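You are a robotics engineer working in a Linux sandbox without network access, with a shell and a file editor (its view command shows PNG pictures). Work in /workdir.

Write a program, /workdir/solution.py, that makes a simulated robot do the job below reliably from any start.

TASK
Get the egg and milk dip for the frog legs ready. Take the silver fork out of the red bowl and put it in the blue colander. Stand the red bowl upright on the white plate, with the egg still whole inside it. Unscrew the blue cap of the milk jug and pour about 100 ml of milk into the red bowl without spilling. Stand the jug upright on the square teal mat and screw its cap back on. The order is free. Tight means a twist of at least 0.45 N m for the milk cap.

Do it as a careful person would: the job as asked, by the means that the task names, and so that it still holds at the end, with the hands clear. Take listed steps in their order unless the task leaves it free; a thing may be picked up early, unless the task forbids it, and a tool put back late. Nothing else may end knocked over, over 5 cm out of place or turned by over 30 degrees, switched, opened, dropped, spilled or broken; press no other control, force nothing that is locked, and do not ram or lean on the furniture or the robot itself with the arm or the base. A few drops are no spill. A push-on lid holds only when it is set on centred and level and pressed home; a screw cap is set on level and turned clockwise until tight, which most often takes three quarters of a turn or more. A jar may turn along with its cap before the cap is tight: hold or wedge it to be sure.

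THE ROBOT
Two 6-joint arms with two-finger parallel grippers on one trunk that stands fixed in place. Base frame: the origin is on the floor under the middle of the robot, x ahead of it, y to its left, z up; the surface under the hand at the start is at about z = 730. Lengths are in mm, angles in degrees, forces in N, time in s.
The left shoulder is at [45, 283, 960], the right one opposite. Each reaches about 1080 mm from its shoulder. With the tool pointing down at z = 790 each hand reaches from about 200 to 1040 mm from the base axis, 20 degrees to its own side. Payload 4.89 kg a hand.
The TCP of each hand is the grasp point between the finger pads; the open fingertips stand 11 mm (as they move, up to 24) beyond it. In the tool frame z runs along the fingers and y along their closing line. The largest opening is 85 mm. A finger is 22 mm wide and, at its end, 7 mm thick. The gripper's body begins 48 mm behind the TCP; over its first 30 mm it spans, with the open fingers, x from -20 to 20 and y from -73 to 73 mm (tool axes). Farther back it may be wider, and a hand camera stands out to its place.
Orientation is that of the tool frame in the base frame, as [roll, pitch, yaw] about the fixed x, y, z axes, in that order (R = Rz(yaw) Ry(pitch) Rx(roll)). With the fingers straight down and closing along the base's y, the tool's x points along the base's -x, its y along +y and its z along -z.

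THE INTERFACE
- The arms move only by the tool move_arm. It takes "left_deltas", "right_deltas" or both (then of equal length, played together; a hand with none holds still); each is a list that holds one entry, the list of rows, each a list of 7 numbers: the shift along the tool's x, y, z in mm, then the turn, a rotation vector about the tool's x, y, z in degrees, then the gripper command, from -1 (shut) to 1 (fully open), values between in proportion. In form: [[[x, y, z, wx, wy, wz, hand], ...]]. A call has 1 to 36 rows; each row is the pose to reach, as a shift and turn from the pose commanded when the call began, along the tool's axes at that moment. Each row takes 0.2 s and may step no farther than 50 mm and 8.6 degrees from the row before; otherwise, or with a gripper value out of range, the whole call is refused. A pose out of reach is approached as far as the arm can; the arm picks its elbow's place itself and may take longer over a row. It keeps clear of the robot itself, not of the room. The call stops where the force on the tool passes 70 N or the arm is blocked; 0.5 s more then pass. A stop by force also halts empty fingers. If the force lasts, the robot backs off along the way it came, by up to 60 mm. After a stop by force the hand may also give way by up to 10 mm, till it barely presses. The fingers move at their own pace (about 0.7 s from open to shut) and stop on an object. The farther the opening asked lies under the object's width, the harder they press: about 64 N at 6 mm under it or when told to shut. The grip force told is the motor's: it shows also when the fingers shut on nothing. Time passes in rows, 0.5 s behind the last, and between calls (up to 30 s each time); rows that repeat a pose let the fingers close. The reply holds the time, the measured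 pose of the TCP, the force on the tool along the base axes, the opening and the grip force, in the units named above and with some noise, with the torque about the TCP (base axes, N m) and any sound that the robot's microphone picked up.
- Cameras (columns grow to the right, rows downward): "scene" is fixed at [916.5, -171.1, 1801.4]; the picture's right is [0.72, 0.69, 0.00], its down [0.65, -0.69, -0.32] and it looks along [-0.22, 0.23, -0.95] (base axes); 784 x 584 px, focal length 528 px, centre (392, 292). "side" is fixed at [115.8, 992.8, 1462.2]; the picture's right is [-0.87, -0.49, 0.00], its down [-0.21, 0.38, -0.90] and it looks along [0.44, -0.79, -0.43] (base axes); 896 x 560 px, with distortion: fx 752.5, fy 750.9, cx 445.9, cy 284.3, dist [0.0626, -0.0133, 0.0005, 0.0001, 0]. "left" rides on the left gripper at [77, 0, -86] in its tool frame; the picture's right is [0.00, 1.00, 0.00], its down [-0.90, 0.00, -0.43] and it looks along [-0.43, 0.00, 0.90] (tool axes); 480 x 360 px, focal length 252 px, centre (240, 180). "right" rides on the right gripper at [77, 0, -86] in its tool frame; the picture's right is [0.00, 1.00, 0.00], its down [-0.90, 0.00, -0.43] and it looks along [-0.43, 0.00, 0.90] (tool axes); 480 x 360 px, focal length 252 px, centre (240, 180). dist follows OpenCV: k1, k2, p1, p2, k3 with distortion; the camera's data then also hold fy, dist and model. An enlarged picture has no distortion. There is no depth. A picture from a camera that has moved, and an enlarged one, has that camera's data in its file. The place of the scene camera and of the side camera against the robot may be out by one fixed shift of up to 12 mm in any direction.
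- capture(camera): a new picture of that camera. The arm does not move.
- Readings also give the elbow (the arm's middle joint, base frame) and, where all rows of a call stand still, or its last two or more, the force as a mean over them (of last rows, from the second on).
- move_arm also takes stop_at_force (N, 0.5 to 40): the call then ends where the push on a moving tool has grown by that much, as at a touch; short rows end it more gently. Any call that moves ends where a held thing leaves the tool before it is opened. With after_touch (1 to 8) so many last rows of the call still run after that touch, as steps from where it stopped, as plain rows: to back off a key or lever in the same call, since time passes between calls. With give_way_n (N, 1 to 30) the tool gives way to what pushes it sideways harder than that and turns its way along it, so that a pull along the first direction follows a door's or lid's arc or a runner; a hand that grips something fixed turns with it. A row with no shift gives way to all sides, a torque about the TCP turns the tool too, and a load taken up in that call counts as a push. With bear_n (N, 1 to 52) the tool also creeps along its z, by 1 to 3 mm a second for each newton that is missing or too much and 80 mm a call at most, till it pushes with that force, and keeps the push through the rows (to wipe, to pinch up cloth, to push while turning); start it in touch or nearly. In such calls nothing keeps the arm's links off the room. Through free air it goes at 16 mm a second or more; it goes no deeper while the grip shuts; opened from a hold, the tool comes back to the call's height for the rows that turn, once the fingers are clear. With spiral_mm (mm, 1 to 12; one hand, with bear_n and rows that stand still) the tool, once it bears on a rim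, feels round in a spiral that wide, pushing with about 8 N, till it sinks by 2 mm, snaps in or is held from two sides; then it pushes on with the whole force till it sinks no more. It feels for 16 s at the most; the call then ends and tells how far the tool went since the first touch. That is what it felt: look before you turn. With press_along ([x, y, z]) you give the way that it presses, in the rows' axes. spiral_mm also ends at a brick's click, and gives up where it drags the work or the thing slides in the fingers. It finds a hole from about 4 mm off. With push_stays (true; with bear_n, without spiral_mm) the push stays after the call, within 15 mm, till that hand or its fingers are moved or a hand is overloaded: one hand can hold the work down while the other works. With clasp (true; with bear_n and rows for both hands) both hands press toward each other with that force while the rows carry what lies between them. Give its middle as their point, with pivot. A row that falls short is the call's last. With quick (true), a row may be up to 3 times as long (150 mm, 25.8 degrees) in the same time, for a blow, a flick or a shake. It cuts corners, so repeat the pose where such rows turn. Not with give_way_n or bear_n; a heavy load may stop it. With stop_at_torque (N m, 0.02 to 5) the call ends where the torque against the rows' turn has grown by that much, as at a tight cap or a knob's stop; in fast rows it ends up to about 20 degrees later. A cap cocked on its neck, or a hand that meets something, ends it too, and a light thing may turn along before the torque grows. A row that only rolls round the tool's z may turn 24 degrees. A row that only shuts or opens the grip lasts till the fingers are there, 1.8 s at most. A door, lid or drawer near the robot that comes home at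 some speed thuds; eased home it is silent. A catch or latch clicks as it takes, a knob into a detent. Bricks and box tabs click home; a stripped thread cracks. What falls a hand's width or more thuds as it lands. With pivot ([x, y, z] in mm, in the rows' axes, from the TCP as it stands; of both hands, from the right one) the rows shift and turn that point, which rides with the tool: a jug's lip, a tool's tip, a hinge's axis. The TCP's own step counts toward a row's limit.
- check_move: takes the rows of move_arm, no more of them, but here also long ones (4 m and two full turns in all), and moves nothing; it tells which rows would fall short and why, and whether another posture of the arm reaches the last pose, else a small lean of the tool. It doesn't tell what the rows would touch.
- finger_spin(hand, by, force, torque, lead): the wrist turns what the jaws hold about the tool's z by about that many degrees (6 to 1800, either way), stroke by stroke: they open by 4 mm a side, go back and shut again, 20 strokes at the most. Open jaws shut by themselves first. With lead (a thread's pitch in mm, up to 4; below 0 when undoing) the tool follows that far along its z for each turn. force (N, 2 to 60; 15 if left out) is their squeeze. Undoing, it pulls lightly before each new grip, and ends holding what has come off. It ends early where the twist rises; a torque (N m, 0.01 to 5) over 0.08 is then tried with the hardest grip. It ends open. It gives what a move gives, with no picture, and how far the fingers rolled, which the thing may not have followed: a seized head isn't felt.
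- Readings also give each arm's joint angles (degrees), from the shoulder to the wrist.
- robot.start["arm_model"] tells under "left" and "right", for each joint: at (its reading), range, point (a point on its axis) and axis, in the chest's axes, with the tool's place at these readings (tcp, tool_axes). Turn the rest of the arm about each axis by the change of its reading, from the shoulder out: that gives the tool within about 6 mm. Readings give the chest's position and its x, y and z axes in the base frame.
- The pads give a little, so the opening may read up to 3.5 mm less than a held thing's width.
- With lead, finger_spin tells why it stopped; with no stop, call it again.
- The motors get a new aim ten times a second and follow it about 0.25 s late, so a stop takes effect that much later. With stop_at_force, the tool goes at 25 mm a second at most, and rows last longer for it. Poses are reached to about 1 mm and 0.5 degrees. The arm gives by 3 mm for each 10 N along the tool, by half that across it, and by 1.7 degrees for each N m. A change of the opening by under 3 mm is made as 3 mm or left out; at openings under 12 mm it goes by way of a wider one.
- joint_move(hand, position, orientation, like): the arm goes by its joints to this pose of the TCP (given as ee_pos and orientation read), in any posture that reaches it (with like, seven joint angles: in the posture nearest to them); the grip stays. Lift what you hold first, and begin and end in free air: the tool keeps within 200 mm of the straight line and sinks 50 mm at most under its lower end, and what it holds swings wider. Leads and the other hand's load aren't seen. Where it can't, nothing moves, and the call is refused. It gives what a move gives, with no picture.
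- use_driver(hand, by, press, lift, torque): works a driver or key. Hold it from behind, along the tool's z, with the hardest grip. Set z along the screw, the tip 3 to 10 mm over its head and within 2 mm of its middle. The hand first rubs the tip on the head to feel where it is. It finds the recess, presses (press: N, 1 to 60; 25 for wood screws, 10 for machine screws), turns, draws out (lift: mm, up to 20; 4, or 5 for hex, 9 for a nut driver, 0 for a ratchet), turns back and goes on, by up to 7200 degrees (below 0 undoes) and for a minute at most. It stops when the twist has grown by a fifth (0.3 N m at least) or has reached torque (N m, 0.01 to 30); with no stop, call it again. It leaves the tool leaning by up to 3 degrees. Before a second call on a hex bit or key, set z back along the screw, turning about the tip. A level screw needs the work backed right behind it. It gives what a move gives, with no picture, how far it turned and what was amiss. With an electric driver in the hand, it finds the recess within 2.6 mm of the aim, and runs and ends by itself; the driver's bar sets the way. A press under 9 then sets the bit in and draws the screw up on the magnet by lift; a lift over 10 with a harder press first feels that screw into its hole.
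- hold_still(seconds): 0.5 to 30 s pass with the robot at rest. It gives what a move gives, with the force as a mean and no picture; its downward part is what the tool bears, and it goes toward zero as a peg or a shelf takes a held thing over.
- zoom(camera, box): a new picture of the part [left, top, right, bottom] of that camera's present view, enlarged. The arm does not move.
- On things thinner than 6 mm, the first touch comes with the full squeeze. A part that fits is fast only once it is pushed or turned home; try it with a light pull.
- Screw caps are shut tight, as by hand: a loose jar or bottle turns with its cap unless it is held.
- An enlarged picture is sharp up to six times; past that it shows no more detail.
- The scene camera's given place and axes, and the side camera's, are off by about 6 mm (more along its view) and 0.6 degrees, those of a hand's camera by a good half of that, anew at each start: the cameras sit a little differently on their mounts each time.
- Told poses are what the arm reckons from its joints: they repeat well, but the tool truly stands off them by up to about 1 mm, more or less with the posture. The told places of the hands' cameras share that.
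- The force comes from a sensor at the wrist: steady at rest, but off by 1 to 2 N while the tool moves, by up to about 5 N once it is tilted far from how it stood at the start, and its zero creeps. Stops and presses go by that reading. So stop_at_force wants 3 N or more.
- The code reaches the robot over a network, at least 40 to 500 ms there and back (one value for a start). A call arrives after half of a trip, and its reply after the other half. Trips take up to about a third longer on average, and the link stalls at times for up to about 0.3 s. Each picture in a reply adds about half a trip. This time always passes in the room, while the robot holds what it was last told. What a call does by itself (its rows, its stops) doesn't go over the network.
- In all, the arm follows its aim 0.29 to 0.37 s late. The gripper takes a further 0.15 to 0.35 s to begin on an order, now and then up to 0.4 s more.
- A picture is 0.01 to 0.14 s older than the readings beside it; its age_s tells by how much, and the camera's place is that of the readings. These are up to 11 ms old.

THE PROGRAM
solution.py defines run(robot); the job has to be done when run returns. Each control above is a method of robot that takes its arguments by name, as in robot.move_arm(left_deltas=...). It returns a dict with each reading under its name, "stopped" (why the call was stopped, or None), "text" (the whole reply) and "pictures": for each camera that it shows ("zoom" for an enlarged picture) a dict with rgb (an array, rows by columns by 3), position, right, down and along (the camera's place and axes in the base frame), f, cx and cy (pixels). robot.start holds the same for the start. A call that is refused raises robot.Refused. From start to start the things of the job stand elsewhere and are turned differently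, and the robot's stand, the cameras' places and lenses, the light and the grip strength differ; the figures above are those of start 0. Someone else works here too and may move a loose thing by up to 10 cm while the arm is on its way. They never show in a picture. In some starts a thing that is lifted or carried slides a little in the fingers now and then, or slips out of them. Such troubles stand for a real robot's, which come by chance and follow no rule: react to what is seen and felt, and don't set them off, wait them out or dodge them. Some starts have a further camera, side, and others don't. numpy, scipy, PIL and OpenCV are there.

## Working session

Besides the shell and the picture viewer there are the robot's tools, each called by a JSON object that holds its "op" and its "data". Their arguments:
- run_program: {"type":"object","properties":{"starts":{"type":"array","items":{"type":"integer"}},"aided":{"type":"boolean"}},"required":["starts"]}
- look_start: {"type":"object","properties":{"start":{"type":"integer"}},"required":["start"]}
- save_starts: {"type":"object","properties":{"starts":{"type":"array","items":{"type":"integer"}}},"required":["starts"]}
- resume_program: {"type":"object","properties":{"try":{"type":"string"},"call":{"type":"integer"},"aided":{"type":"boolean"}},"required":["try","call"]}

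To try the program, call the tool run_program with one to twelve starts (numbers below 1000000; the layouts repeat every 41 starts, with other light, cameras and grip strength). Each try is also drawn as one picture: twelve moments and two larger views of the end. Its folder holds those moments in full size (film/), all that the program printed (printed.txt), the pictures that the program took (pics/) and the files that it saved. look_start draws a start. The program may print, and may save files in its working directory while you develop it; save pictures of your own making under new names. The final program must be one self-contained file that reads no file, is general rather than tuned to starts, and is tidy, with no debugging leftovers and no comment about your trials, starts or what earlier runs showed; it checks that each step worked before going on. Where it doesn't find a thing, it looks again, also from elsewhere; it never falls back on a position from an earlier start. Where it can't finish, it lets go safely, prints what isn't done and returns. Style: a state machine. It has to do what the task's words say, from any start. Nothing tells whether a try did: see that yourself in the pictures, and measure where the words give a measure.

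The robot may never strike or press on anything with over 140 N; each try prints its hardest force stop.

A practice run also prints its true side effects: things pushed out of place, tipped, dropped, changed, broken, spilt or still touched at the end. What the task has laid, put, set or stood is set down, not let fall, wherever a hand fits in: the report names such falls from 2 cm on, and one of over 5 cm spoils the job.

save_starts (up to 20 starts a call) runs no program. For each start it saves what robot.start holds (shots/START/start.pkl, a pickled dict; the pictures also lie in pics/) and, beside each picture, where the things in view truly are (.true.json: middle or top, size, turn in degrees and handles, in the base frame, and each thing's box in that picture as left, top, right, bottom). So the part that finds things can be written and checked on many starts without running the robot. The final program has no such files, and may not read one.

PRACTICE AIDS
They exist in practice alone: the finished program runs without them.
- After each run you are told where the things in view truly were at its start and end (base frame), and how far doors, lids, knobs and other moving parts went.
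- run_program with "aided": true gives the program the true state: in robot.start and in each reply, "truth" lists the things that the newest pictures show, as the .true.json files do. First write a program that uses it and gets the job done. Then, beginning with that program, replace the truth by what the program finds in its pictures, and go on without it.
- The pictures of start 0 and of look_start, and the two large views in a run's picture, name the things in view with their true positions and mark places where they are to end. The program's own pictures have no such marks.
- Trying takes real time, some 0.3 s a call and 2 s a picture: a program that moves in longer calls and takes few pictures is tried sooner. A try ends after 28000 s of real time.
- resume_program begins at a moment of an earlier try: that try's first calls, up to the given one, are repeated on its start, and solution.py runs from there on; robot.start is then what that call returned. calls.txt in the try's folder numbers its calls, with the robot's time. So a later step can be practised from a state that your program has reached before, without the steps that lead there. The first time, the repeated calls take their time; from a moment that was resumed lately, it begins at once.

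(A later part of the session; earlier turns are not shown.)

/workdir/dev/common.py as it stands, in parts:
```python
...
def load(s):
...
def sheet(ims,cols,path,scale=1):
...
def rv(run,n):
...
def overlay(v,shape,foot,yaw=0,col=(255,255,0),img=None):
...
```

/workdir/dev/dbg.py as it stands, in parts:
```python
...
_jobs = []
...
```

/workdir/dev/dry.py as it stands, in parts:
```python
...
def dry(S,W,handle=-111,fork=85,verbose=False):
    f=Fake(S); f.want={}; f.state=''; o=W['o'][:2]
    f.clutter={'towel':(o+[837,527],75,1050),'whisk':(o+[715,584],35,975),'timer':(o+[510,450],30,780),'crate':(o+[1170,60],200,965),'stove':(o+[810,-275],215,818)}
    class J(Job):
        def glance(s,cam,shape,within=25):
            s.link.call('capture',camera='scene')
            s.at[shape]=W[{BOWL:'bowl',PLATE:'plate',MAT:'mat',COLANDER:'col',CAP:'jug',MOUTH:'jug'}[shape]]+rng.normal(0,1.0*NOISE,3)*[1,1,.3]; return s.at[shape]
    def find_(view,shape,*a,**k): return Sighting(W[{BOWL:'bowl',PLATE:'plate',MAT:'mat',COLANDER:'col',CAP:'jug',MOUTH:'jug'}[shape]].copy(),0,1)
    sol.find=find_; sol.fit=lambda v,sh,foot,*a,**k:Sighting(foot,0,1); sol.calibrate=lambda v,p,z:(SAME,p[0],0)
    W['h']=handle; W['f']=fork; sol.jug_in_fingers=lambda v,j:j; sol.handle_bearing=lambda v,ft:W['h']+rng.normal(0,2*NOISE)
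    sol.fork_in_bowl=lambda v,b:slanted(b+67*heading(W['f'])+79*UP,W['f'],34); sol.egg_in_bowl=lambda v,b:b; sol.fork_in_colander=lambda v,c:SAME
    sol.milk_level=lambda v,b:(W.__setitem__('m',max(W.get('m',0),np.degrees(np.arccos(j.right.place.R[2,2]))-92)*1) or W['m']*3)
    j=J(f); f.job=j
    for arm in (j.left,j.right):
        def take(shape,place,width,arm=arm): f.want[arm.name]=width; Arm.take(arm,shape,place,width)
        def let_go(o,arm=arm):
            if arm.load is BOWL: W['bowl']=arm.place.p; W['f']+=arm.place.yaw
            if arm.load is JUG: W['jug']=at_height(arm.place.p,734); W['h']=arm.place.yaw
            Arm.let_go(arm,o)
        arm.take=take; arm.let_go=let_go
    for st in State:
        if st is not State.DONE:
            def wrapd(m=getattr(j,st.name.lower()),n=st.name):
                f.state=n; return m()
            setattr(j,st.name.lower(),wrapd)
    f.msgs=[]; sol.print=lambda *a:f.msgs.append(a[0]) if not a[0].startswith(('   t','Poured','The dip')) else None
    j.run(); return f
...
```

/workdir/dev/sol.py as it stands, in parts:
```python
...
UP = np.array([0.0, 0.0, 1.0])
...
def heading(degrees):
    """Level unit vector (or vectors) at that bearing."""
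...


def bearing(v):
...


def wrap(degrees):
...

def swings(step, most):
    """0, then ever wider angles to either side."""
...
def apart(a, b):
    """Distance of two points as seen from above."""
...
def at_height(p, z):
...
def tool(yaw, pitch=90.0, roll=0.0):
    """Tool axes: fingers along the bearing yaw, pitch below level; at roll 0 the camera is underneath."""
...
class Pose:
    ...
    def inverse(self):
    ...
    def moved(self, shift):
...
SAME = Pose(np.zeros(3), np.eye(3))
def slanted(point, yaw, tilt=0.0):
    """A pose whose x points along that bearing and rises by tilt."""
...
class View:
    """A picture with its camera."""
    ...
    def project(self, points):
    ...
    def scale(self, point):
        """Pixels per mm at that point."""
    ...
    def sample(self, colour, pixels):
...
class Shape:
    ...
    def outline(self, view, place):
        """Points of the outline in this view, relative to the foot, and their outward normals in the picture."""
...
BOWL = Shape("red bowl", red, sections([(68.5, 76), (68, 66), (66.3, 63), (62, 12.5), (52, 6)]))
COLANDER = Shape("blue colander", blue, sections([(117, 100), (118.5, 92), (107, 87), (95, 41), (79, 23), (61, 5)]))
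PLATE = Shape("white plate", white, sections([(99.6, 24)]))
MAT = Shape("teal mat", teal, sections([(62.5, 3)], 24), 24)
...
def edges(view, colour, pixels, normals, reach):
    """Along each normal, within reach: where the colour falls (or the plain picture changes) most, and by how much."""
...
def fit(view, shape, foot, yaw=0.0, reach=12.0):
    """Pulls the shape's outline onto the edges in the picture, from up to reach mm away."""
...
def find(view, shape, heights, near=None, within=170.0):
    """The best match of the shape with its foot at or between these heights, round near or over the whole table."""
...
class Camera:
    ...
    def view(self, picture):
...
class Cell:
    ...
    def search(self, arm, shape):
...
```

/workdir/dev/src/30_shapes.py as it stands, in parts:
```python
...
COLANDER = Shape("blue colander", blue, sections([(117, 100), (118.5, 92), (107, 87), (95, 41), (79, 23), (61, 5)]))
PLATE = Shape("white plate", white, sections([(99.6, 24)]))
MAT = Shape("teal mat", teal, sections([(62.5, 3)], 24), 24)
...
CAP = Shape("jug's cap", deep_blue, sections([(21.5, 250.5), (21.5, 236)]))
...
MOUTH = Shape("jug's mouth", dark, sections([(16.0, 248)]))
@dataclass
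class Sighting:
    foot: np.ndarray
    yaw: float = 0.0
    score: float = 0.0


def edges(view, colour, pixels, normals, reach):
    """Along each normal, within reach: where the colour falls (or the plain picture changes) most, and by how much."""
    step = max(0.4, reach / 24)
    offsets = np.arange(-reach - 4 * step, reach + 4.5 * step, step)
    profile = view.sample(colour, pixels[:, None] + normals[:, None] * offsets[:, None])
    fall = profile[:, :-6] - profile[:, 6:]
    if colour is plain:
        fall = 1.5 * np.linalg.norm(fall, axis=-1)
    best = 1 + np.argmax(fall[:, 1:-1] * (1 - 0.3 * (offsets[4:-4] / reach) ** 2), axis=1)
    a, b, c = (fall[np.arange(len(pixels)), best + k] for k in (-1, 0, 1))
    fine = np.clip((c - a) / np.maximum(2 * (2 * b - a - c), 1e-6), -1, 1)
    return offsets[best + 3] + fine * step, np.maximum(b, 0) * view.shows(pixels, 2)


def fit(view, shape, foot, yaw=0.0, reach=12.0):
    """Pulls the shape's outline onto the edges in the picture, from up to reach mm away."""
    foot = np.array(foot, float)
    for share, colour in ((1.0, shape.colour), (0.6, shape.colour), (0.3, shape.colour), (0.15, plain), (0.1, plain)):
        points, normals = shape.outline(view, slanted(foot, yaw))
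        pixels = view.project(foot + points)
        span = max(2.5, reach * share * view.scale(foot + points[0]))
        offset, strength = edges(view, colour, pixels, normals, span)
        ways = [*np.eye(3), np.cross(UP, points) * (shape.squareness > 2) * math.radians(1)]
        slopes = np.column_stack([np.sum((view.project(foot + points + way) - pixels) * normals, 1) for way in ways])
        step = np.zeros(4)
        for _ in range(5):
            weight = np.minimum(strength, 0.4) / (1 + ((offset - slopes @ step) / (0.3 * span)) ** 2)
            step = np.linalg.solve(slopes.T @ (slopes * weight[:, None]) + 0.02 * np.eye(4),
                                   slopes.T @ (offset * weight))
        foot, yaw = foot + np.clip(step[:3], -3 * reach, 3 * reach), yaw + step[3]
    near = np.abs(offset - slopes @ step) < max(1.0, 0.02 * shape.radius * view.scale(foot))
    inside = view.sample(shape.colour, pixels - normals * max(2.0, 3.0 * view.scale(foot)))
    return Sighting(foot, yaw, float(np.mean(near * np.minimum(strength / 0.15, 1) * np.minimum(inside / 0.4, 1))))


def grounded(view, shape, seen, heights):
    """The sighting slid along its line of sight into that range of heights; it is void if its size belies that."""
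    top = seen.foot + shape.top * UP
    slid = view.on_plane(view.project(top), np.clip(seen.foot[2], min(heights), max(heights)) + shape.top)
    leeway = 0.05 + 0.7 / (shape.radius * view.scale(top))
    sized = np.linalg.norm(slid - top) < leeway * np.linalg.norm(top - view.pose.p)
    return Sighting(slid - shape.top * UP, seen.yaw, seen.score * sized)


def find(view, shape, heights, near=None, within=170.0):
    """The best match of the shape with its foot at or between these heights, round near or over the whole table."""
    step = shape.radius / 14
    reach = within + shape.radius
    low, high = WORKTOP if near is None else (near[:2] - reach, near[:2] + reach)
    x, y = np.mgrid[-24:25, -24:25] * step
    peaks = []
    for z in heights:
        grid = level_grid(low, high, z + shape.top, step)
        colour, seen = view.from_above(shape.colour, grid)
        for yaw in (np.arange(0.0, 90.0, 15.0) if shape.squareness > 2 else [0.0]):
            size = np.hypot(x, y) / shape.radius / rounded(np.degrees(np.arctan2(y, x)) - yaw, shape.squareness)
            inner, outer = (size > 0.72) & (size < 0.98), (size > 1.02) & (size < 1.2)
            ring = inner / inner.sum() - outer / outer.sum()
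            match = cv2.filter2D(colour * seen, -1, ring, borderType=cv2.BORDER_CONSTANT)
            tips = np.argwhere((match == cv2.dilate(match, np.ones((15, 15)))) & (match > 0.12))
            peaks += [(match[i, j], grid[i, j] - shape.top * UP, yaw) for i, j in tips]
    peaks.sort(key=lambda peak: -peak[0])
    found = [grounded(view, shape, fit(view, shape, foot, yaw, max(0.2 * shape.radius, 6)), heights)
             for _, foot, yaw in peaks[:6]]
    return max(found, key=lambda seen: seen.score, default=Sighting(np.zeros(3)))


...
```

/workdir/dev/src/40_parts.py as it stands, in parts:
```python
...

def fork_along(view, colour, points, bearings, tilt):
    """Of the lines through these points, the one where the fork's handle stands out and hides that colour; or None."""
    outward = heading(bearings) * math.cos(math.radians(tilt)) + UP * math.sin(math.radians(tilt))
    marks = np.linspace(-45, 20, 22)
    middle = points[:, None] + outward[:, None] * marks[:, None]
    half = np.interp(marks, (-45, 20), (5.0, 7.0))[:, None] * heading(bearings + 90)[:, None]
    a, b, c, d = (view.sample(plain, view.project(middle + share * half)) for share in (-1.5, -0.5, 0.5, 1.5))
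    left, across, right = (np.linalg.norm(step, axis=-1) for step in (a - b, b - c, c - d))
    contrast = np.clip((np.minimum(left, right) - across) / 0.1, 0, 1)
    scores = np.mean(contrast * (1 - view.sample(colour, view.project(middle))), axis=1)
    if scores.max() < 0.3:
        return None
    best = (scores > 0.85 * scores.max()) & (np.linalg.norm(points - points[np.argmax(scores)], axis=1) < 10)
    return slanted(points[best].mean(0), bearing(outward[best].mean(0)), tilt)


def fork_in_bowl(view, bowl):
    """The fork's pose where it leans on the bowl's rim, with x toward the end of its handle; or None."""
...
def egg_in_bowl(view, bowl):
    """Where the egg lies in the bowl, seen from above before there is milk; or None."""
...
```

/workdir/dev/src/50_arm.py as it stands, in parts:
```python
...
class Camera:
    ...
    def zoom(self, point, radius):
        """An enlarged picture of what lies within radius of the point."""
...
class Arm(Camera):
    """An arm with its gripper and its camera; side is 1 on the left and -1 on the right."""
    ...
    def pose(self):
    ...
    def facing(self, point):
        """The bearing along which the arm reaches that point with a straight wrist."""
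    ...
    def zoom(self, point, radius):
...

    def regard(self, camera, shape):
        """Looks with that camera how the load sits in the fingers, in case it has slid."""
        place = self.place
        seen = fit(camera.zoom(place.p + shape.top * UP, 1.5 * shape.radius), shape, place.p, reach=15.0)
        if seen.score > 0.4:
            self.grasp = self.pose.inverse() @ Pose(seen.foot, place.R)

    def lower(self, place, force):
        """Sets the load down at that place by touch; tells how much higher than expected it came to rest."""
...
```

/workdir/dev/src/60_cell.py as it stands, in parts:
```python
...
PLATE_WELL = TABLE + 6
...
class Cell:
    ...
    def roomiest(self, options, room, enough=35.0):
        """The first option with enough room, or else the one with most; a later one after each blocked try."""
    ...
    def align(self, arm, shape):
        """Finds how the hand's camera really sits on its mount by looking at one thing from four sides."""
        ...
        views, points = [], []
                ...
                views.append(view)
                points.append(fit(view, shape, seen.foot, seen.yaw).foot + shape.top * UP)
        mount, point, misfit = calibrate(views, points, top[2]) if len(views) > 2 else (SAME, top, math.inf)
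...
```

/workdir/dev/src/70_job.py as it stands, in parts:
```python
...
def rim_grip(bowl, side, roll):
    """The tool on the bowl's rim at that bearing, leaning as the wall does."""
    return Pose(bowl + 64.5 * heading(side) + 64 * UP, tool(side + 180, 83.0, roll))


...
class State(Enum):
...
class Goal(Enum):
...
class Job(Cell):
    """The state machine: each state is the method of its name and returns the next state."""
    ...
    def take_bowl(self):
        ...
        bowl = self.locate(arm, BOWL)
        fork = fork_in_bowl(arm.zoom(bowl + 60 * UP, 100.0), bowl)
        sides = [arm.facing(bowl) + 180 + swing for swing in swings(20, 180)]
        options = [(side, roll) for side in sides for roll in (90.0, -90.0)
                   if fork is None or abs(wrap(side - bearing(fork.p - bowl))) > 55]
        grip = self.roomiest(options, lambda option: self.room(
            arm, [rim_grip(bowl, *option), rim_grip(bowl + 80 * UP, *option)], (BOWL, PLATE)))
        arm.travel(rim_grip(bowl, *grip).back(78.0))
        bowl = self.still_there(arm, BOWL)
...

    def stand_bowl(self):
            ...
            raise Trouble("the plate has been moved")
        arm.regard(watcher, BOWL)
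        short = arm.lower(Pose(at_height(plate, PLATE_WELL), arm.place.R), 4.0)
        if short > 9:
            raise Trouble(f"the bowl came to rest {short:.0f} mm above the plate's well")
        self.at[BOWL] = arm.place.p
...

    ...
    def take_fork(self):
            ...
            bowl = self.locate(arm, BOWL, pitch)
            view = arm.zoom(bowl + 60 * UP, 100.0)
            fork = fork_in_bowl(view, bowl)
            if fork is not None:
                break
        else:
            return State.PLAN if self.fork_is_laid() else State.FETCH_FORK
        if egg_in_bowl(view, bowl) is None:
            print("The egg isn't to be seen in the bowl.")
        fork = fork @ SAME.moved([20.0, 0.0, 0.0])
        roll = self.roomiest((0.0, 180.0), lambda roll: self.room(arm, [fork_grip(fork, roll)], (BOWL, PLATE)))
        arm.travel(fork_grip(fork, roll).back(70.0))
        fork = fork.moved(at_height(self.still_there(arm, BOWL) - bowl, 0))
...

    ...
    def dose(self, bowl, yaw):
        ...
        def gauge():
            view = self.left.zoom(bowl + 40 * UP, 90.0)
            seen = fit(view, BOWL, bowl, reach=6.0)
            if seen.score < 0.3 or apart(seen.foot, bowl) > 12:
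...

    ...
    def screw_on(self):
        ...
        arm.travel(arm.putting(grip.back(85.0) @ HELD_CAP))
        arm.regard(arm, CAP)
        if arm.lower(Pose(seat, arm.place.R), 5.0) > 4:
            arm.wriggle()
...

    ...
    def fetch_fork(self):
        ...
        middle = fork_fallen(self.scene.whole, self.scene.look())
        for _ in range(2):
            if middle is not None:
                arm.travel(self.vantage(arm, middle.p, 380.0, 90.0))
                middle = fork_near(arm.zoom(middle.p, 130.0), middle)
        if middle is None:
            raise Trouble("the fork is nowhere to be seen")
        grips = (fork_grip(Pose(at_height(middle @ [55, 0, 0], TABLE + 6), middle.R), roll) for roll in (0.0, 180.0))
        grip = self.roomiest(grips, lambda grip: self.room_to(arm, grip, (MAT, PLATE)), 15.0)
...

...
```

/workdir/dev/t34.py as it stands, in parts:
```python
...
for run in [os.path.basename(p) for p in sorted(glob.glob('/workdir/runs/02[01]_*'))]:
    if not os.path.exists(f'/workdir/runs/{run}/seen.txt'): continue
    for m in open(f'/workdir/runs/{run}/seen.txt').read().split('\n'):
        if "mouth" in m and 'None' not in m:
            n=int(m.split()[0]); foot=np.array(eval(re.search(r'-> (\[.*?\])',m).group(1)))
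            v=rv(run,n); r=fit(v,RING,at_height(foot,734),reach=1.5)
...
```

```bash
cd /workdir/dev; grep -E "feel<lower<stand_bowl" /workdir/runs/02[134]*/log.txt | sed -E 's/^.*runs\/([^/]*)\/log.txt:([0-9]*) .* p\[([^]]*)\] w([0-9.]*) g([0-9.]*) F(\[[^]]*\]).*/\1 \2 \3 \4 \5 \6/'
cat > t44.py <<'EOF'
from sol import *
from common import overlay, sheet
import json
from PIL import Image
def pv(run,n,cam='zoom'):
    d=json.load(open(f'/workdir/runs/{run}/pics/{n:03d}_{cam}.json')); d['rgb']=np.array(Image.open(f'/workdir/runs/{run}/pics/{n:03d}_{cam}.png').convert('RGB')); return View(d)
if __name__=='__main__':
    ims=[]
    for n in (83,98,112,126,140):
        v=pv('031_start42',n)
        g=np.array([416,60,791.])
        s=fit(v,BOWL,g,reach=15.0); print(n,s)
        s2=find(v,BOWL,(760,775,790),g,40); print('  find',s2)
        im=overlay(v,BOWL,g,col=(0,255,0)); overlay(v,BOWL,s.foot,img=im); overlay(v,BOWL,s2.foot,col=(0,255,255),img=im); ims.append(im)
    sheet(ims,3,'/workdir/v/out.png')
EOF
python3 t44.py
```

```text
021_start10 66 376, 20, 809 6.0 57.8 [-0.2, 0.0, -3.9]
021_start11 66 313, -133, 809 4.8 54.2 [0.6, -0.2, -3.7]
021_start12 66 433, 95, 806 5.2 53.1 [-0.8, -0.2, -2.4]
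021_start123 69 398, -270, 809 6.1 56.6 [0.3, -0.3, -3.6]
021_start13 66 310, -84, 809 5.0 49.0 [0.7, -0.1, -4.2]
021_start14 67 431, -271, 808 6.5 63.1 [-0.1, 0.4, -2.9]
021_start15 66 499, -65, 816 4.8 59.2 [0.0, 1.0, -3.5]
021_start16 66 410, -349, 806 5.2 59.7 [-0.2, 0.5, -3.0]
021_start2 69 317, 105, 807 6.1 58.9 [0.6, -0.5, -2.6]
021_start7 66 312, -64, 809 4.8 52.5 [0.6, 0.4, -3.6]
021_start8 66 412, -110, 808 6.0 62.7 [-0.2, -0.4, -1.7]
021_start82 69 398, -271, 807 5.6 59.5 [0.6, -0.9, -2.9]
023_start17 66 395, -258, 806 4.9 51.9 [0.6, -0.1, -1.1]
023_start18 66 397, -96, 811 4.9 58.3 [-0.7, -1.0, -5.4]
023_start19 66 480, 76, 808 4.7 54.6 [-0.3, 0.5, -3.1]
023_start20 66 305, -58, 808 5.5 50.1 [0.7, 0.9, -4.2]
023_start21 67 308, -81, 809 5.1 66.4 [0.5, -0.3, -3.8]
023_start22 66 486, -216, 806 5.7 67.2 [0.5, 0.5, -2.2]
023_start23 66 402, -238, 810 5.5 53.4 [0.6, -0.1, -3.6]
023_start24 66 338, -123, 808 4.8 65.0 [0.6, -0.4, -2.4]
023_start25 66 325, -49, 830 4.6 57.7 [0.5, -0.5, -4.0]
023_start26 66 403, -215, 823 4.8 47.6 [-0.3, 0.5, -3.2]
023_start27 66 409, -135, 809 4.8 48.8 [-1.1, -0.3, -2.1]
023_start28 66 408, -104, 809 4.9 62.6 [-0.1, 0.8, -1.6]
024_start29 66 399, -118, 799 5.3 47.0 [0.5, -0.1, -2.7]
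024_start30 66 294, -122, 800 5.2 48.4 [-0.2, -0.1, -3.1]
024_start31 66 358, -105, 800 5.1 50.1 [0.7, -0.8, -2.9]
024_start32 66 455, -182, 799 6.5 60.9 [0.4, -0.6, -3.1]
024_start33 66 370, -5, 800 5.3 50.7 [1.4, 0.2, -2.3]
024_start34 82 411, -305, 805 5.2 55.8 [0.2, 1.0, -3.2]
024_start35 66 385, 11, 800 5.7 54.6 [0.3, -0.2, -2.2]
024_start36 66 507, -234, 800 5.9 56.6 [0.3, -0.1, -3.1]
024_start37 66 401, 17, 799 6.6 50.2 [0.9, 1.0, -1.5]
024_start38 66 434, -98, 799 5.3 57.2 [0.4, 0.5, -2.1]
024_start39 66 307, -74, 799 5.2 48.2 [0.8, 0.6, -2.6]
024_start40 66 360, -119, 800 5.2 50.5 [0.1, 0.7, -2.2]
83 Sighting(foot=array([410.24208519,  55.04611864, 759.65167831]), yaw=np.float64(0.0), score=0.35173749923706055)
  find Sighting(foot=array([413.55099608,  58.52738134, 760.        ]), yaw=np.float64(0.0), score=np.float64(0.3952428102493286))
98 Sighting(foot=array([409.74642225,  54.28616292, 758.33399392]), yaw=np.float64(0.0), score=0.3504672646522522)
  find Sighting(foot=array([414.09574957,  60.1052139 , 760.        ]), yaw=np.float64(0.0), score=np.float64(0.38777047395706177))
112 Sighting(foot=array([407.8270488 ,  54.63694294, 756.88884939]), yaw=np.float64(0.0), score=0.3599064350128174)
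  find Sighting(foot=array([414.26277338,  63.14542499, 760.        ]), yaw=np.float64(0.0), score=np.float64(0.3956630229949951))
126 Sighting(foot=array([407.26173734,  53.62839989, 757.05221743]), yaw=np.float64(0.0), score=0.377394437789917)
  find Sighting(foot=array([413.61568089,  61.76589859, 760.        ]), yaw=np.float64(0.0), score=np.float64(0.3843546509742737))
140 Sighting(foot=array([405.56168044,  43.8444353 , 753.42448045]), yaw=np.float64(0.0), score=0.35989391803741455)
  find Sighting(foot=array([414.8959304 ,  62.97649984, 760.        ]), yaw=np.float64(0.0), score=np.float64(0.37566545605659485))
```

View /workdir/v/out.png

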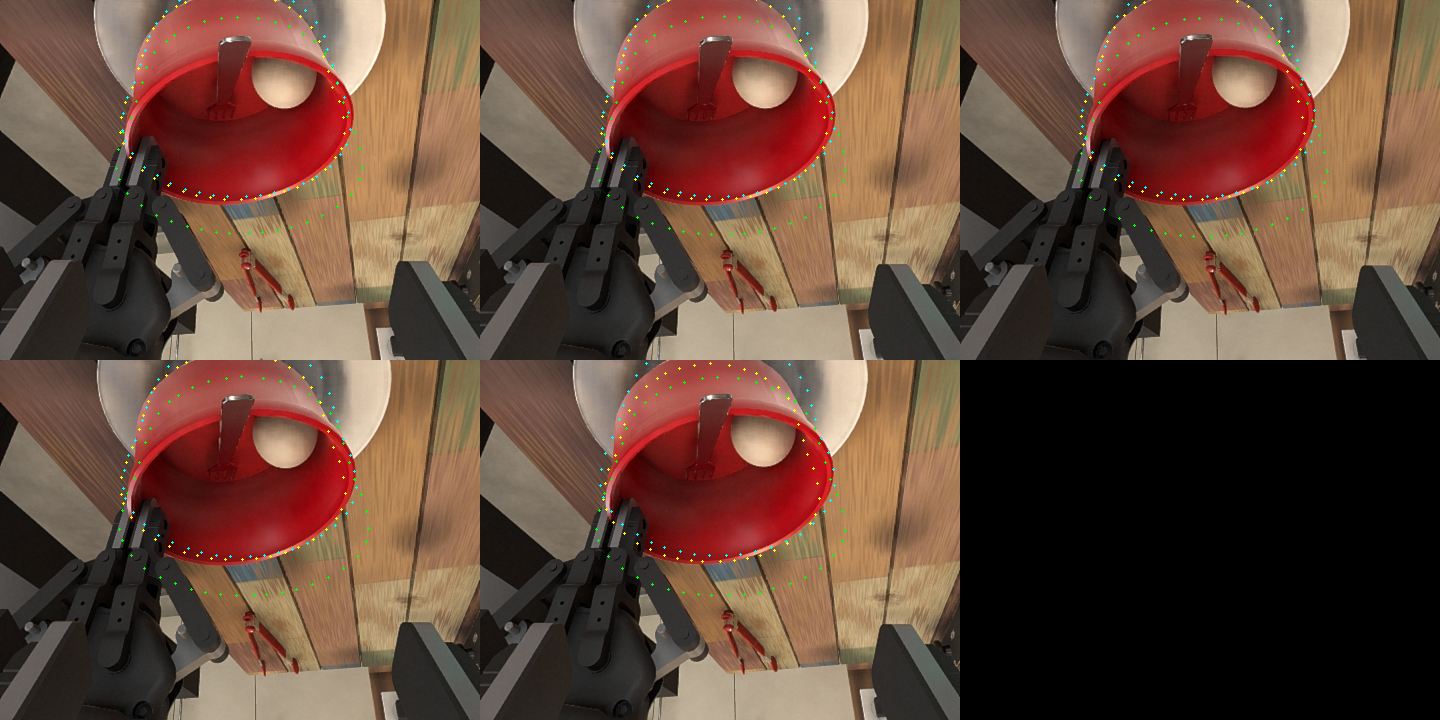

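```bash
cd /workdir/dev; cat > t45.py <<'EOF'
from sol import *
from common import overlay, sheet, rv
from t44 import pv
import glob,re,time
def fit6(view, shape, foot, yaw=0.0, reach=12.0, leaning=False, reg=0.02):
    foot, angles = np.array(foot, float), np.array([0.0, 0.0, yaw])
    free = np.radians(np.diag([leaning, leaning, shape.squareness > 2]).astype(float))
    for share, colour in ((1.0, shape.colour), (0.6, shape.colour), (0.3, shape.colour), (0.15, plain), (0.1, plain)):
        R=Rotation.from_rotvec(angles, degrees=True).as_matrix()
        points, normals = shape.outline(view, Pose(foot, R))
        pixels = view.project(foot + points)
        span = max(2.5, reach * share * view.scale(foot + points[0]))
        offset, strength = edges(view, colour, pixels, normals, span)
        ways = [*np.eye(3), *(np.cross(axis, points) for axis in free)]
        slopes = np.column_stack([np.sum((view.project(foot + points + way) - pixels) * normals, 1) for way in ways])
        step = np.zeros(6)
        for _ in range(5):
            weight = np.minimum(strength, 0.4) / (1 + ((offset - slopes @ step) / (0.3 * span)) ** 2)
            step = np.linalg.solve(slopes.T @ (slopes * weight[:, None]) + np.diag([.02,.02,.02,reg,reg,.02]), slopes.T @ (offset * weight))
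        foot, angles = foot + np.clip(step[:3], -3 * reach, 3 * reach), angles + step[3:]
    near = np.abs(offset - slopes @ step) < max(1.0, 0.02 * shape.radius * view.scale(foot))
    inside = view.sample(shape.colour, pixels - normals * max(2.0, 3.0 * view.scale(foot)))
    return foot, angles, float(np.mean(near * np.minimum(strength / 0.15, 1) * np.minimum(inside / 0.4, 1)))
cases=[]
for d in sorted(glob.glob('/workdir/runs/02[134]*')):
    L=open(d+'/log.txt').read().split('\n')
    k=[i for i,l in enumerate(L) if 'regard<stand_bowl' in l][-1]
    n=int(L[k].split()[0]); tz=[int(re.search(r' p\[-?\d+, -?\d+, (\d+)',l).group(1)) for l in L[k:] if 'feel<lower<stand_bowl' in l][0]
    pl=[l for l in open(d+'/seen.txt') if 'white plate' in l and int(l.split()[0])<n][-1]
    p=np.array(eval(re.search(r'-> (\[.*?\])',pl).group(1)))
    cases.append((d.split('/')[-1],rv(d.split('/')[-1],n),at_height(p,791),tz))
cases+=[('42',pv('031_start42',n),np.array([416,60,791.]),830) for n in (83,112,140)]
if __name__=='__main__':
  for name,v,g,tz in cases:
    s=fit(v,BOWL,g,reach=15.0)
    o=f'{name:13s} touch {tz} up {np.round(s.foot-g,0)} {s.score:.2f} '
    for reg in (0.02,1.0):
        r=max((fit6(v,BOWL,g-d*UP,0,15.0,True,reg) for d in (0,15,30)),key=lambda r:r[2])
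        o+=f'| {np.round(r[0]-g,0)} {np.round(r[1][:2],1)} {r[2]:.2f}'
    print(o)
EOF
python3 t45.py
```

```text
021_start10   touch 809 up [ -2.   1. -12.] 0.70 | [ -2.   4. -10.] [2.3 0.8] 0.75| [ -2.   3. -11.] [2.1 0.9] 0.76
021_start11   touch 809 up [ -2.   1. -11.] 0.62 | [-3.  4. -9.] [2.3 2.2] 0.74| [-3.  3. -9.] [1.5 2.3] 0.67
021_start12   touch 806 up [-2. -1. -7.] 0.66 | [-1.  2. -7.] [2.8 0.3] 0.75| [-2.  2. -6.] [2.2 0.9] 0.74
021_start123  touch 809 up [ -1.   2. -10.] 0.74 | [-1.  4. -9.] [1.  0.9] 0.78| [-1.  4. -9.] [1.1 0.7] 0.77
021_start13   touch 809 up [ -3.  -0. -10.] 0.64 | [-4.  1. -9.] [0.4 1.9] 0.70| [-4.  1. -9.] [0.7 1.7] 0.70
021_start14   touch 808 up [ -2.  -3. -10.] 0.69 | [-2. -1. -9.] [ 2.2 -0.1] 0.73| [-2. -1. -9.] [1.6 0.2] 0.65
021_start15   touch 816 up [ -1.  -0. -19.] 0.60 | [ -3.   3. -17.] [2.7 2.7] 0.78| [ -3.   2. -17.] [2.  2.7] 0.78
021_start16   touch 806 up [-2.  0. -8.] 0.65 | [-2.  2. -7.] [1.4 0.9] 0.64| [-2.  1. -7.] [1.1 0.4] 0.64
021_start2    touch 807 up [ -3.   1. -10.] 0.69 | [ -3.   3. -10.] [ 2.6 -0.4] 0.78| [ -3.   3. -10.] [ 2.2 -0.6] 0.76
021_start7    touch 809 up [ -1.  -3. -13.] 0.62 | [ -3.   0. -11.] [2.4 2.1] 0.75| [ -3.  -0. -11.] [1.9 2.1] 0.76
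021_start8    touch 808 up [ -4.  -3. -11.] 0.59 | [ -4.   0. -10.] [3.4 1.1] 0.71| [ -4.  -1. -10.] [2.2 1.6] 0.70
021_start82   touch 807 up [-2.  4. -9.] 0.73 | [-3.  5. -8.] [0.8 1.2] 0.73| [-3.  5. -8.] [0.8 0.9] 0.72
023_start17   touch 806 up [-2. -1. -8.] 0.69 | [-2.  1. -7.] [ 1.5 -0.1] 0.70| [-2.  0. -7.] [0.9 0.3] 0.67
023_start18   touch 811 up [ -1.   1. -13.] 0.57 | [ -2.   4. -12.] [2.3 1.5] 0.69| [ -2.   3. -13.] [1.8 1.4] 0.72
023_start19   touch 808 up [ -3.  -0. -10.] 0.60 | [-4.  2. -9.] [2.3 1.6] 0.73| [-3.  2. -9.] [2.  1.4] 0.75
023_start20   touch 808 up [ -4.  -0. -10.] 0.69 | [ -4.   2. -10.] [1.9 0.2] 0.76| [ -4.   1. -10.] [1.6 0.2] 0.77
023_start21   touch 809 up [ -1.  -4. -12.] 0.59 | [ -2.  -0. -11.] [2.7 1.7] 0.74| [ -2.  -1. -11.] [1.4 1.6] 0.78
023_start22   touch 806 up [-2.  3. -7.] 0.75 | [-3.  4. -6.] [0.7 1.3] 0.73| [-3.  4. -6.] [0.8 1.1] 0.73
023_start23   touch 810 up [ -1.  -3. -11.] 0.63 | [-1. -1. -9.] [2.1 1. ] 0.65| [-1. -1. -9.] [1.8 0.9] 0.61
023_start24   touch 808 up [ -1.  -1. -11.] 0.60 | [ -2.   3. -10.] [3.  0.9] 0.71| [ -2.   3. -10.] [2.6 0.8] 0.70
023_start25   touch 830 up [ -8. -23. -38.] 0.46 | [ -9.   1. -26.] [-1.8  8.3] 0.67| [ -8.  -1. -26.] [-3.4  7.9] 0.57
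023_start26   touch 823 up [ -5.  -4. -25.] 0.60 | [ -6.   2. -21.] [5.2 4. ] 0.69| [ -6.   1. -21.] [4.8 4.4] 0.69
023_start27   touch 809 up [ -1.  -2. -11.] 0.50 | [ -2.   1. -10.] [3.  1.4] 0.61| [ -2.   0. -10.] [2.1 1.5] 0.65
023_start28   touch 809 up [ -1.  -0. -10.] 0.67 | [ -3.   0. -10.] [0.4 2.5] 0.68| [-2.  1. -9.] [0.5 1.9] 0.69
024_start29   touch 799 up [-1. -4.  1.] 0.64 | [-2. -3.  1.] [0.3 1.2] 0.69| [-2. -3.  1.] [0.5 0.9] 0.67
024_start30   touch 800 up [-2. -0.  1.] 0.70 | [-2.  2.  1.] [2.  0.6] 0.74| [-3.  1.  2.] [0.7 0.8] 0.70
024_start31   touch 800 up [-3.  1.  1.] 0.62 | [-3.  3.  1.] [2.3 0.4] 0.67| [-2.  2.  1.] [ 1.6 -0.8] 0.67
024_start32   touch 799 up [-2. -3.  0.] 0.67 | [-3. -2.  1.] [1.3 0.5] 0.64| [-2. -1.  1.] [1.6 0. ] 0.65
024_start33   touch 800 up [-1. -1. -1.] 0.56 | [-1.  2. -0.] [2.3 0.1] 0.70| [-1.  1. -0.] [2.1 0.2] 0.68
024_start34   touch 805 up [-2. -1.  1.] 0.65 | [-2. -0.  1.] [0.7 0.4] 0.67| [-1. -0.  1.] [ 0.6 -0.6] 0.70
024_start35   touch 800 up [-1.  2.  0.] 0.72 | [-2.  2.  0.] [0.4 1.2] 0.71| [-2.  2.  0.] [0.6 1.1] 0.72
024_start36   touch 800 up [-1. -2.  0.] 0.60 | [-0. -0.  0.] [ 2. -1.] 0.70| [-0. -1. -0.] [ 1.5 -1.3] 0.71
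024_start37   touch 799 up [-2. -0.  1.] 0.71 | [-3.  1.  2.] [0.6 1. ] 0.73| [-3. -1.  1.] [-0.1  0.7] 0.72
024_start38   touch 799 up [-1.  2.  1.] 0.59 | [-0.  4.  1.] [ 2.4 -0.3] 0.65| [-0.  3.  1.] [1.6 0. ] 0.70
024_start39   touch 799 up [-2. -2.  2.] 0.67 | [-2.  0.  2.] [2.4 0.8] 0.75| [-2.  0.  2.] [2.1 0.8] 0.74
024_start40   touch 800 up [-1. -3.  0.] 0.68 | [-1. -2. -0.] [ 1.4 -0.5] 0.70| [-2. -2.  1.] [0.5 0.4] 0.69
42            touch 830 up [ -6.  -5. -31.] 0.35 | [-11.  -0. -26.] [2.8 9.8] 0.65| [-11.  -2. -26.] [1.1 9.4] 0.65
42            touch 830 up [ -8.  -5. -34.] 0.36 | [-13.  -2. -29.] [ 1.  10.5] 0.63| [-13.  -2. -29.] [ 0.8 10.3] 0.66
42            touch 830 up [-10. -16. -38.] 0.36 | [-13.  -3. -30.] [ 1.1 10.4] 0.62| [-13.  -2. -30.] [ 1.2 10.4] 0.64
```

```bash
cd /workdir/dev; cp -r src src_bak_1040; python3 - <<'EOF'
def rep(p,a,b,n=1):
    s=open('src/'+p).read(); assert s.count(a)==n,(p,a,s.count(a)); open('src/'+p,'w').write(s.replace(a,b))
S='30_shapes.py'
rep(S,'''class Sighting:
    foot: np.ndarray
    yaw: float = 0.0
    score: float = 0.0
''','''class Sighting:
    place: Pose
    score: float

    @property
    def foot(self):
        return self.place.p


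def best(sightings):
    return max(sightings, key=lambda seen: seen.score, default=Sighting(SAME, 0.0))
''')
s=open('src/'+S).read()
a=s.index('def fit(view'); b=s.index('def grounded')
s=s[:a]+'''def fit(view, shape, place, reach=12.0, leaning=False):
    """Pulls the shape's outline onto the edges in the picture, from up to reach mm away; it may be let lean."""
    foot, R = place.p, place.R
    axes = math.radians(1) * np.diag([leaning, leaning, shape.squareness > 2])
    for share, colour in ((1.0, shape.colour), (0.6, shape.colour), (0.3, shape.colour), (0.15, plain), (0.1, plain)):
        points, normals = shape.outline(view, Pose(foot, R))
        pixels = view.project(foot + points)
        span = max(2.5, reach * share * view.scale(foot + points[0]))
        offset, strength = edges(view, colour, pixels, normals, span)
        ways = [*np.eye(3), *(np.cross(axis, points) for axis in axes)]
        slopes = np.column_stack([np.sum((view.project(foot + points + way) - pixels) * normals, 1) for way in ways])
        step = np.zeros(6)
        for _ in range(5):
            weight = np.minimum(strength, 0.4) / (1 + ((offset - slopes @ step) / (0.3 * span)) ** 2)
            step = np.linalg.solve(slopes.T @ (slopes * weight[:, None]) + np.diag([0.02, 0.02, 0.02, 1, 1, 0.02]),
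                                   slopes.T @ (offset * weight))
        foot = foot + np.clip(step[:3], -3 * reach, 3 * reach)
        R = Rotation.from_rotvec(step[3:], degrees=True).as_matrix() @ R
    near = np.abs(offset - slopes @ step) < max(1.0, 0.02 * shape.radius * view.scale(foot))
    inside = view.sample(shape.colour, pixels - normals * max(2.0, 3.0 * view.scale(foot)))
    return Sighting(Pose(foot, R), float(np.mean(near * np.minimum(strength / 0.15, 1) * np.minimum(inside / 0.4, 1))))


'''+s[b:]
open('src/'+S,'w').write(s)
rep(S,"return Sighting(slid - shape.top * UP, seen.yaw, seen.score * sized)","return Sighting(seen.place.moved(slid - top), seen.score * sized)")
rep(S,"peaks += [(match[i, j], grid[i, j] - shape.top * UP, yaw) for i, j in tips]","peaks += [(match[i, j], slanted(grid[i, j] - shape.top * UP, yaw)) for i, j in tips]")
rep(S,'''    found = [grounded(view, shape, fit(view, shape, foot, yaw, max(0.2 * shape.radius, 6)), heights)
             for _, foot, yaw in peaks[:6]]
    return max(found, key=lambda seen: seen.score, default=Sighting(np.zeros(3)))
''','''    return best(grounded(view, shape, fit(view, shape, place, max(0.2 * shape.radius, 6)), heights)
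                for _, place in peaks[:6])
''')
rep(S,'''    best = 1 + np.argmax(fall[:, 1:-1] * (1 - 0.3 * (offsets[4:-4] / reach) ** 2), axis=1)
    a, b, c = (fall[np.arange(len(pixels)), best + k] for k in (-1, 0, 1))''','''    peak = 1 + np.argmax(fall[:, 1:-1] * (1 - 0.3 * (offsets[4:-4] / reach) ** 2), axis=1)
    a, b, c = (fall[np.arange(len(pixels)), peak + k] for k in (-1, 0, 1))''')
rep(S,"offsets[best + 3]","offsets[peak + 3]")
rep(S,"def best(sightings):","def surest(sightings):")
rep(S,"""    return best(grounded(view, shape, fit(view, shape, place, max(0.2 * shape.radius, 6)), heights)
                for _, place in peaks[:6])""","""    return surest(grounded(view, shape, fit(view, shape, place, max(0.2 * shape.radius, 6)), heights)
                  for _, place in peaks[:6])""")
rep('60_cell.py',"fit(view, shape, seen.foot, seen.yaw).foot","fit(view, shape, seen.place).foot")
rep('70_job.py',"seen = fit(view, BOWL, bowl, reach=6.0)","seen = fit(view, BOWL, slanted(bowl, 0.0), 6.0)")
rep('50_arm.py','''    def regard(self, camera, shape):
        """Looks with that camera how the load sits in the fingers, in case it has slid."""
        place = self.place
        seen = fit(camera.zoom(place.p + shape.top * UP, 1.5 * shape.radius), shape, place.p, reach=15.0)
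        if seen.score > 0.4:
            self.grasp = self.pose.inverse() @ Pose(seen.foot, place.R)
''','''    def believe(self, seen):
        """Takes the load to sit in the fingers as it was seen, if the sighting is good."""
        if seen.score > 0.4:
            self.grasp = self.pose.inverse() @ seen.place
''')
rep('70_job.py','''        arm.regard(arm, CAP)
''','''        arm.believe(fit(arm.zoom(arm.place.p + CAP.top * UP, 1.5 * CAP.radius), CAP, arm.place, 15.0))
''')
rep('70_job.py','''        arm.regard(watcher, BOWL)
        short = arm.lower(Pose(at_height(plate, PLATE_WELL), arm.place.R), 4.0)
        if short > 9:
            raise Trouble''','''        for _ in range(2):
            arm.believe(bowl_in_fingers(watcher.zoom(arm.place.p + 40 * UP, 120.0), arm.place))
            short = arm.lower(slanted(at_height(plate, PLATE_WELL), arm.place.yaw), 4.0)
            if short < 9:
                break
        if short > 35:
            raise Trouble''')
rep('40_parts.py','''def fork_along(view''','''def bowl_in_fingers(view, bowl):
    """A sighting of the bowl that hangs by its rim, in case it has slid down in the fingers and sags."""
    return surest(fit(view, BOWL, bowl.moved(-slide * UP), 15.0, leaning=True) for slide in (0, 15, 30))


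def fork_along(view''')
rep('70_job.py',"return Pose(bowl + 64.5 * heading(side) + 64 * UP, tool(side + 180, 83.0, roll))","return Pose(bowl + 63.7 * heading(side) + 57 * UP, tool(side + 180, 83.0, roll))")
rep('70_job.py','''        fork = fork_in_bowl(arm.zoom(bowl + 60 * UP, 100.0), bowl)
        sides = [arm.facing(bowl) + 180 + swing for swing in swings(20, 180)]
        options = [(side, roll) for side in sides for roll in (90.0, -90.0)
                   if fork is None or abs(wrap(side - bearing(fork.p - bowl))) > 55]
        grip = self.roomiest(options, lambda option: self.room(
            arm, [rim_grip(bowl, *option), rim_grip(bowl + 80 * UP, *option)], (BOWL, PLATE)))
''','''        view = arm.zoom(bowl + 60 * UP, 100.0)
        fork, egg = fork_in_bowl(view, bowl), egg_in_bowl(view, bowl)

        def room(option):
            grips = [rim_grip(bowl + rise * UP, *option) for rise in (0, 80)]
            return min(self.room(arm, grips, (BOWL, PLATE)), math.inf if egg is None else apart(egg, grips[0].p) - 30)

        sides = [side for side in arm.facing(bowl) + 180 + swings(20, 180)
                 if fork is None or abs(wrap(side - bearing(fork.p - bowl))) > 55]
        grip = self.roomiest([(side, roll) for side in sides for roll in (90.0, -90.0)], room)
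''')
EOF
grep -n "Sighting\|sol.fit" dry.py | cut -c1-200
python3 - <<'EOF'
s=open('/workdir/dev/dry.py').read()
s=s.replace("return Sighting(W[{BOWL:'bowl',PLATE:'plate',MAT:'mat',COLANDER:'col',CAP:'jug',MOUTH:'jug'}[shape]].copy(),0,1)","return Sighting(slanted(W[{BOWL:'bowl',PLATE:'plate',MAT:'mat',COLANDER:'col',CAP:'jug',MOUTH:'jug'}[shape]].copy(),0),1)")
s=s.replace("sol.fit=lambda v,sh,foot,*a,**k:Sighting(foot,0,1)","sol.fit=lambda v,sh,place,*a,**k:Sighting(place,1)")
s=s.replace("sol.egg_in_bowl=lambda v,b:b;","sol.egg_in_bowl=lambda v,b:b+[29,0,26];")
open('/workdir/dev/dry.py','w').write(s)
EOF
cat > bowlonly.py <<'EOF'


# ---- practice-only: stop after the bowl
_plan = Job.plan
def _plan2(self):
    return State.DONE if Goal.BOWL in self.done else _plan(self)
Job.plan = _plan2
_bif = bowl_in_fingers
def bowl_in_fingers(view, bowl):
    s = _bif(view, bowl)
    print("in fingers", np.round(s.foot - bowl.p, 1), np.round(Rotation.from_matrix(s.place.R @ bowl.R.T).as_rotvec(degrees=True), 1), round(s.score, 2), "w", _jobs[0].right.load_width, _jobs[0].right.width)
    return s
_lower = Arm.lower
def _lower2(self, place, force):
    r = _lower(self, place, force); print("short", round(r, 1), self.pose.p.round()); return r
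Arm.lower = _lower2
EOF
python3 build.py dbg.py bowlonly.py; python3 dry.py 0 2
```

```text
40:    def find_(view,shape,*a,**k): return Sighting(W[{BOWL:'bowl',PLATE:'plate',MAT:'mat',COLANDER:'col',CAP:'jug',MOUTH:'jug'}[shape]].copy(),0,1)
41:    sol.find=find_; sol.fit=lambda v,sh,foot,*a,**k:Sighting(foot,0,1); sol.calibrate=lambda v,p,z:(SAME,p[0],0)
seed 0 start 0 None  263 490 {} []
seed 0 start 2 None  260 489 {} []
```

{"op": "run_program", "data": {"starts": [42,25,26]}}

```text
start 42: the program ran to its end; ended at 148 s after 71 calls; force stops 0; side effects: none; picture: runs/033_start42/film.png
truly, at the start (base frame, mm): fork middle [894.0, -295.0, 877.0], turned 85.0 degrees; colander middle [870.0, -9.0, 780.0], turned -90.0 degrees; red bowl middle [907.0, -320.0, 861.0], turned -90.0 degrees; dinner plate middle [416.0, 60.0, 742.0], turned -12.0 degrees; milk jug middle [906.0, 182.0, 854.0], turned -66.0 degrees; silicone trivet middle [662.0, 110.0, 732.0], turned -80.0 degrees; dial middle [560.0, 350.0, 778.0], turned to 0.0 degrees (shut 0.0, open 355.0); milk cap middle [906.0, 182.0, 973.0], turned -66.0 degrees; kitchen timer middle [560.0, 350.0, 747.0], turned -90.0 degrees
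truly, at the end (base frame, mm): fork middle [430.0, 75.0, 788.0], turned 64.0 degrees; colander middle [870.0, -9.0, 780.0], turned -90.0 degrees; red bowl middle [416.0, 59.0, 775.0], turned -94.0 degrees; dinner plate middle [416.0, 60.0, 742.0], turned -12.0 degrees; milk jug middle [906.0, 182.0, 854.0], turned -66.0 degrees; silicone trivet middle [662.0, 110.0, 732.0], turned -80.0 degrees; egg middle [441.0, 60.0, 762.0], turned 144.0 degrees; dial middle [560.0, 350.0, 778.0], turned to 0.0 degrees (shut 0.0, open 355.0); kitchen timer middle [560.0, 350.0, 747.0], turned -90.0 degrees
truly, parts that move: dial turns from 0 (shut) to 355 (open) degrees: 0 at the start, 0 to 0 on the way, 0 at the end; kitchen scale tare button slides from 0 (shut) to 2 (open) mm: -0 at the start, -0 to -0 on the way, -0 at the end; heat knob turns from 0 (shut) to 240 (open) degrees: 0 at the start, 0 to 0 on the way, 0 at the end
in fingers [-1.  -1.4  1.6] [ 1.4 -1.5 -0. ] 0.69 w 4.3 4.3
short 3.0 [354.  65. 795.]
Not done: the fork in the colander, the jug on the mat, the milk in the bowl, the cap tight again

start 25: the program ran to its end; ended at 150 s after 71 calls; force stops 0; side effects: none; picture: runs/033_start25/film.png
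truly, at the start (base frame, mm): fork middle [845.0, -195.0, 877.0], turned 85.0 degrees; colander middle [820.0, 91.0, 780.0], turned -90.0 degrees; red bowl middle [857.0, -220.0, 861.0], turned -90.0 degrees; dinner plate middle [386.0, -44.0, 742.0], turned -100.0 degrees; milk jug middle [856.0, 282.0, 854.0], turned -66.0 degrees; silicone trivet middle [518.0, 222.0, 732.0], turned 11.0 degrees; milk cap middle [856.0, 282.0, 973.0], turned -66.0 degrees
truly, at the end (base frame, mm): fork middle [382.0, -24.0, 787.0], turned 86.0 degrees; colander middle [820.0, 91.0, 780.0], turned -90.0 degrees; red bowl middle [386.0, -45.0, 775.0], turned -85.0 degrees; dinner plate middle [386.0, -44.0, 742.0], turned -100.0 degrees; milk jug middle [856.0, 282.0, 854.0], turned -66.0 degrees; silicone trivet middle [518.0, 222.0, 732.0], turned 11.0 degrees; egg middle [401.0, -40.0, 762.0], turned 1.0 degrees; tongs middle [285.0, -365.0, 745.0], turned -90.0 degrees; dial middle [510.0, 450.0, 778.0], turned to 0.0 degrees (shut 0.0, open 355.0); kitchen scale tare button middle [484.0, 565.0, 749.0], slid to -0.0 (shut 0.0, open 2.0); heat knob middle [585.0, -390.0, 772.0], turned to 0.0 degrees (shut 0.0, open 240.0)
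truly, parts that move: dial turns from 0 (shut) to 355 (open) degrees: 0 at the start, 0 to 0 on the way, 0 at the end; kitchen scale tare button slides from 0 (shut) to 2 (open) mm: -0 at the start, -0 to -0 on the way, -0 at the end; heat knob turns from 0 (shut) to 240 (open) degrees: 0 at the start, 0 to 0 on the way, 0 at the end
in fingers [-0.6  3.8  3.3] [ 0.5 -0.9 -0. ] 0.71 w 4.6 4.6
short 1.7 [324. -52. 792.]
Not done: the fork in the colander, the jug on the mat, the milk in the bowl, the cap tight again

start 26: the program ran to its end; ended at 150 s after 71 calls; force stops 0; side effects: none; picture: runs/033_start26/film.png
truly, at the start (base frame, mm): fork middle [845.0, -345.0, 877.0], turned 85.0 degrees; colander middle [820.0, -59.0, 780.0], turned -90.0 degrees; red bowl middle [857.0, -370.0, 861.0], turned -90.0 degrees; dinner plate middle [463.0, -226.0, 742.0], turned -107.0 degrees; milk jug middle [856.0, 132.0, 854.0], turned -66.0 degrees; silicone trivet middle [593.0, 50.0, 732.0], turned -36.0 degrees; dial middle [510.0, 300.0, 778.0], turned to 0.0 degrees (shut 0.0, open 355.0); milk cap middle [856.0, 132.0, 973.0], turned -66.0 degrees
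truly, at the end (base frame, mm): fork middle [451.0, -201.0, 789.0], turned 84.0 degrees; colander middle [820.0, -59.0, 780.0], turned -90.0 degrees; red bowl middle [463.0, -226.0, 775.0], turned -91.0 degrees; dinner plate middle [463.0, -226.0, 742.0], turned -107.0 degrees; milk jug middle [856.0, 132.0, 854.0], turned -66.0 degrees; silicone trivet middle [593.0, 50.0, 732.0], turned -36.0 degrees; egg middle [492.0, -225.0, 762.0], turned 173.0 degrees; tongs middle [285.0, -515.0, 745.0], turned -90.0 degrees; heat knob middle [585.0, -540.0, 772.0], turned to 0.0 degrees (shut 0.0, open 240.0); hot plate middle [770.0, -425.0, 774.0], turned -90.0 degrees
truly, parts that move: dial turns from 0 (shut) to 355 (open) degrees: 0 at the start, 0 to 0 on the way, 0 at the end; kitchen scale tare button slides from 0 (shut) to 2 (open) mm: -0 at the start, -0 to -0 on the way, -0 at the end; heat knob turns from 0 (shut) to 240 (open) degrees: 0 at the start, 0 to 0 on the way, 0 at the end
in fingers [-1.6 -2.4  2.8] [ 0.4 -0.7 -0. ] 0.67 w 6.0 6.0
short 1.8 [ 401. -216.  792.]
Not done: the fork in the colander, the jug on the mat, the milk in the bowl, the cap tight again
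```

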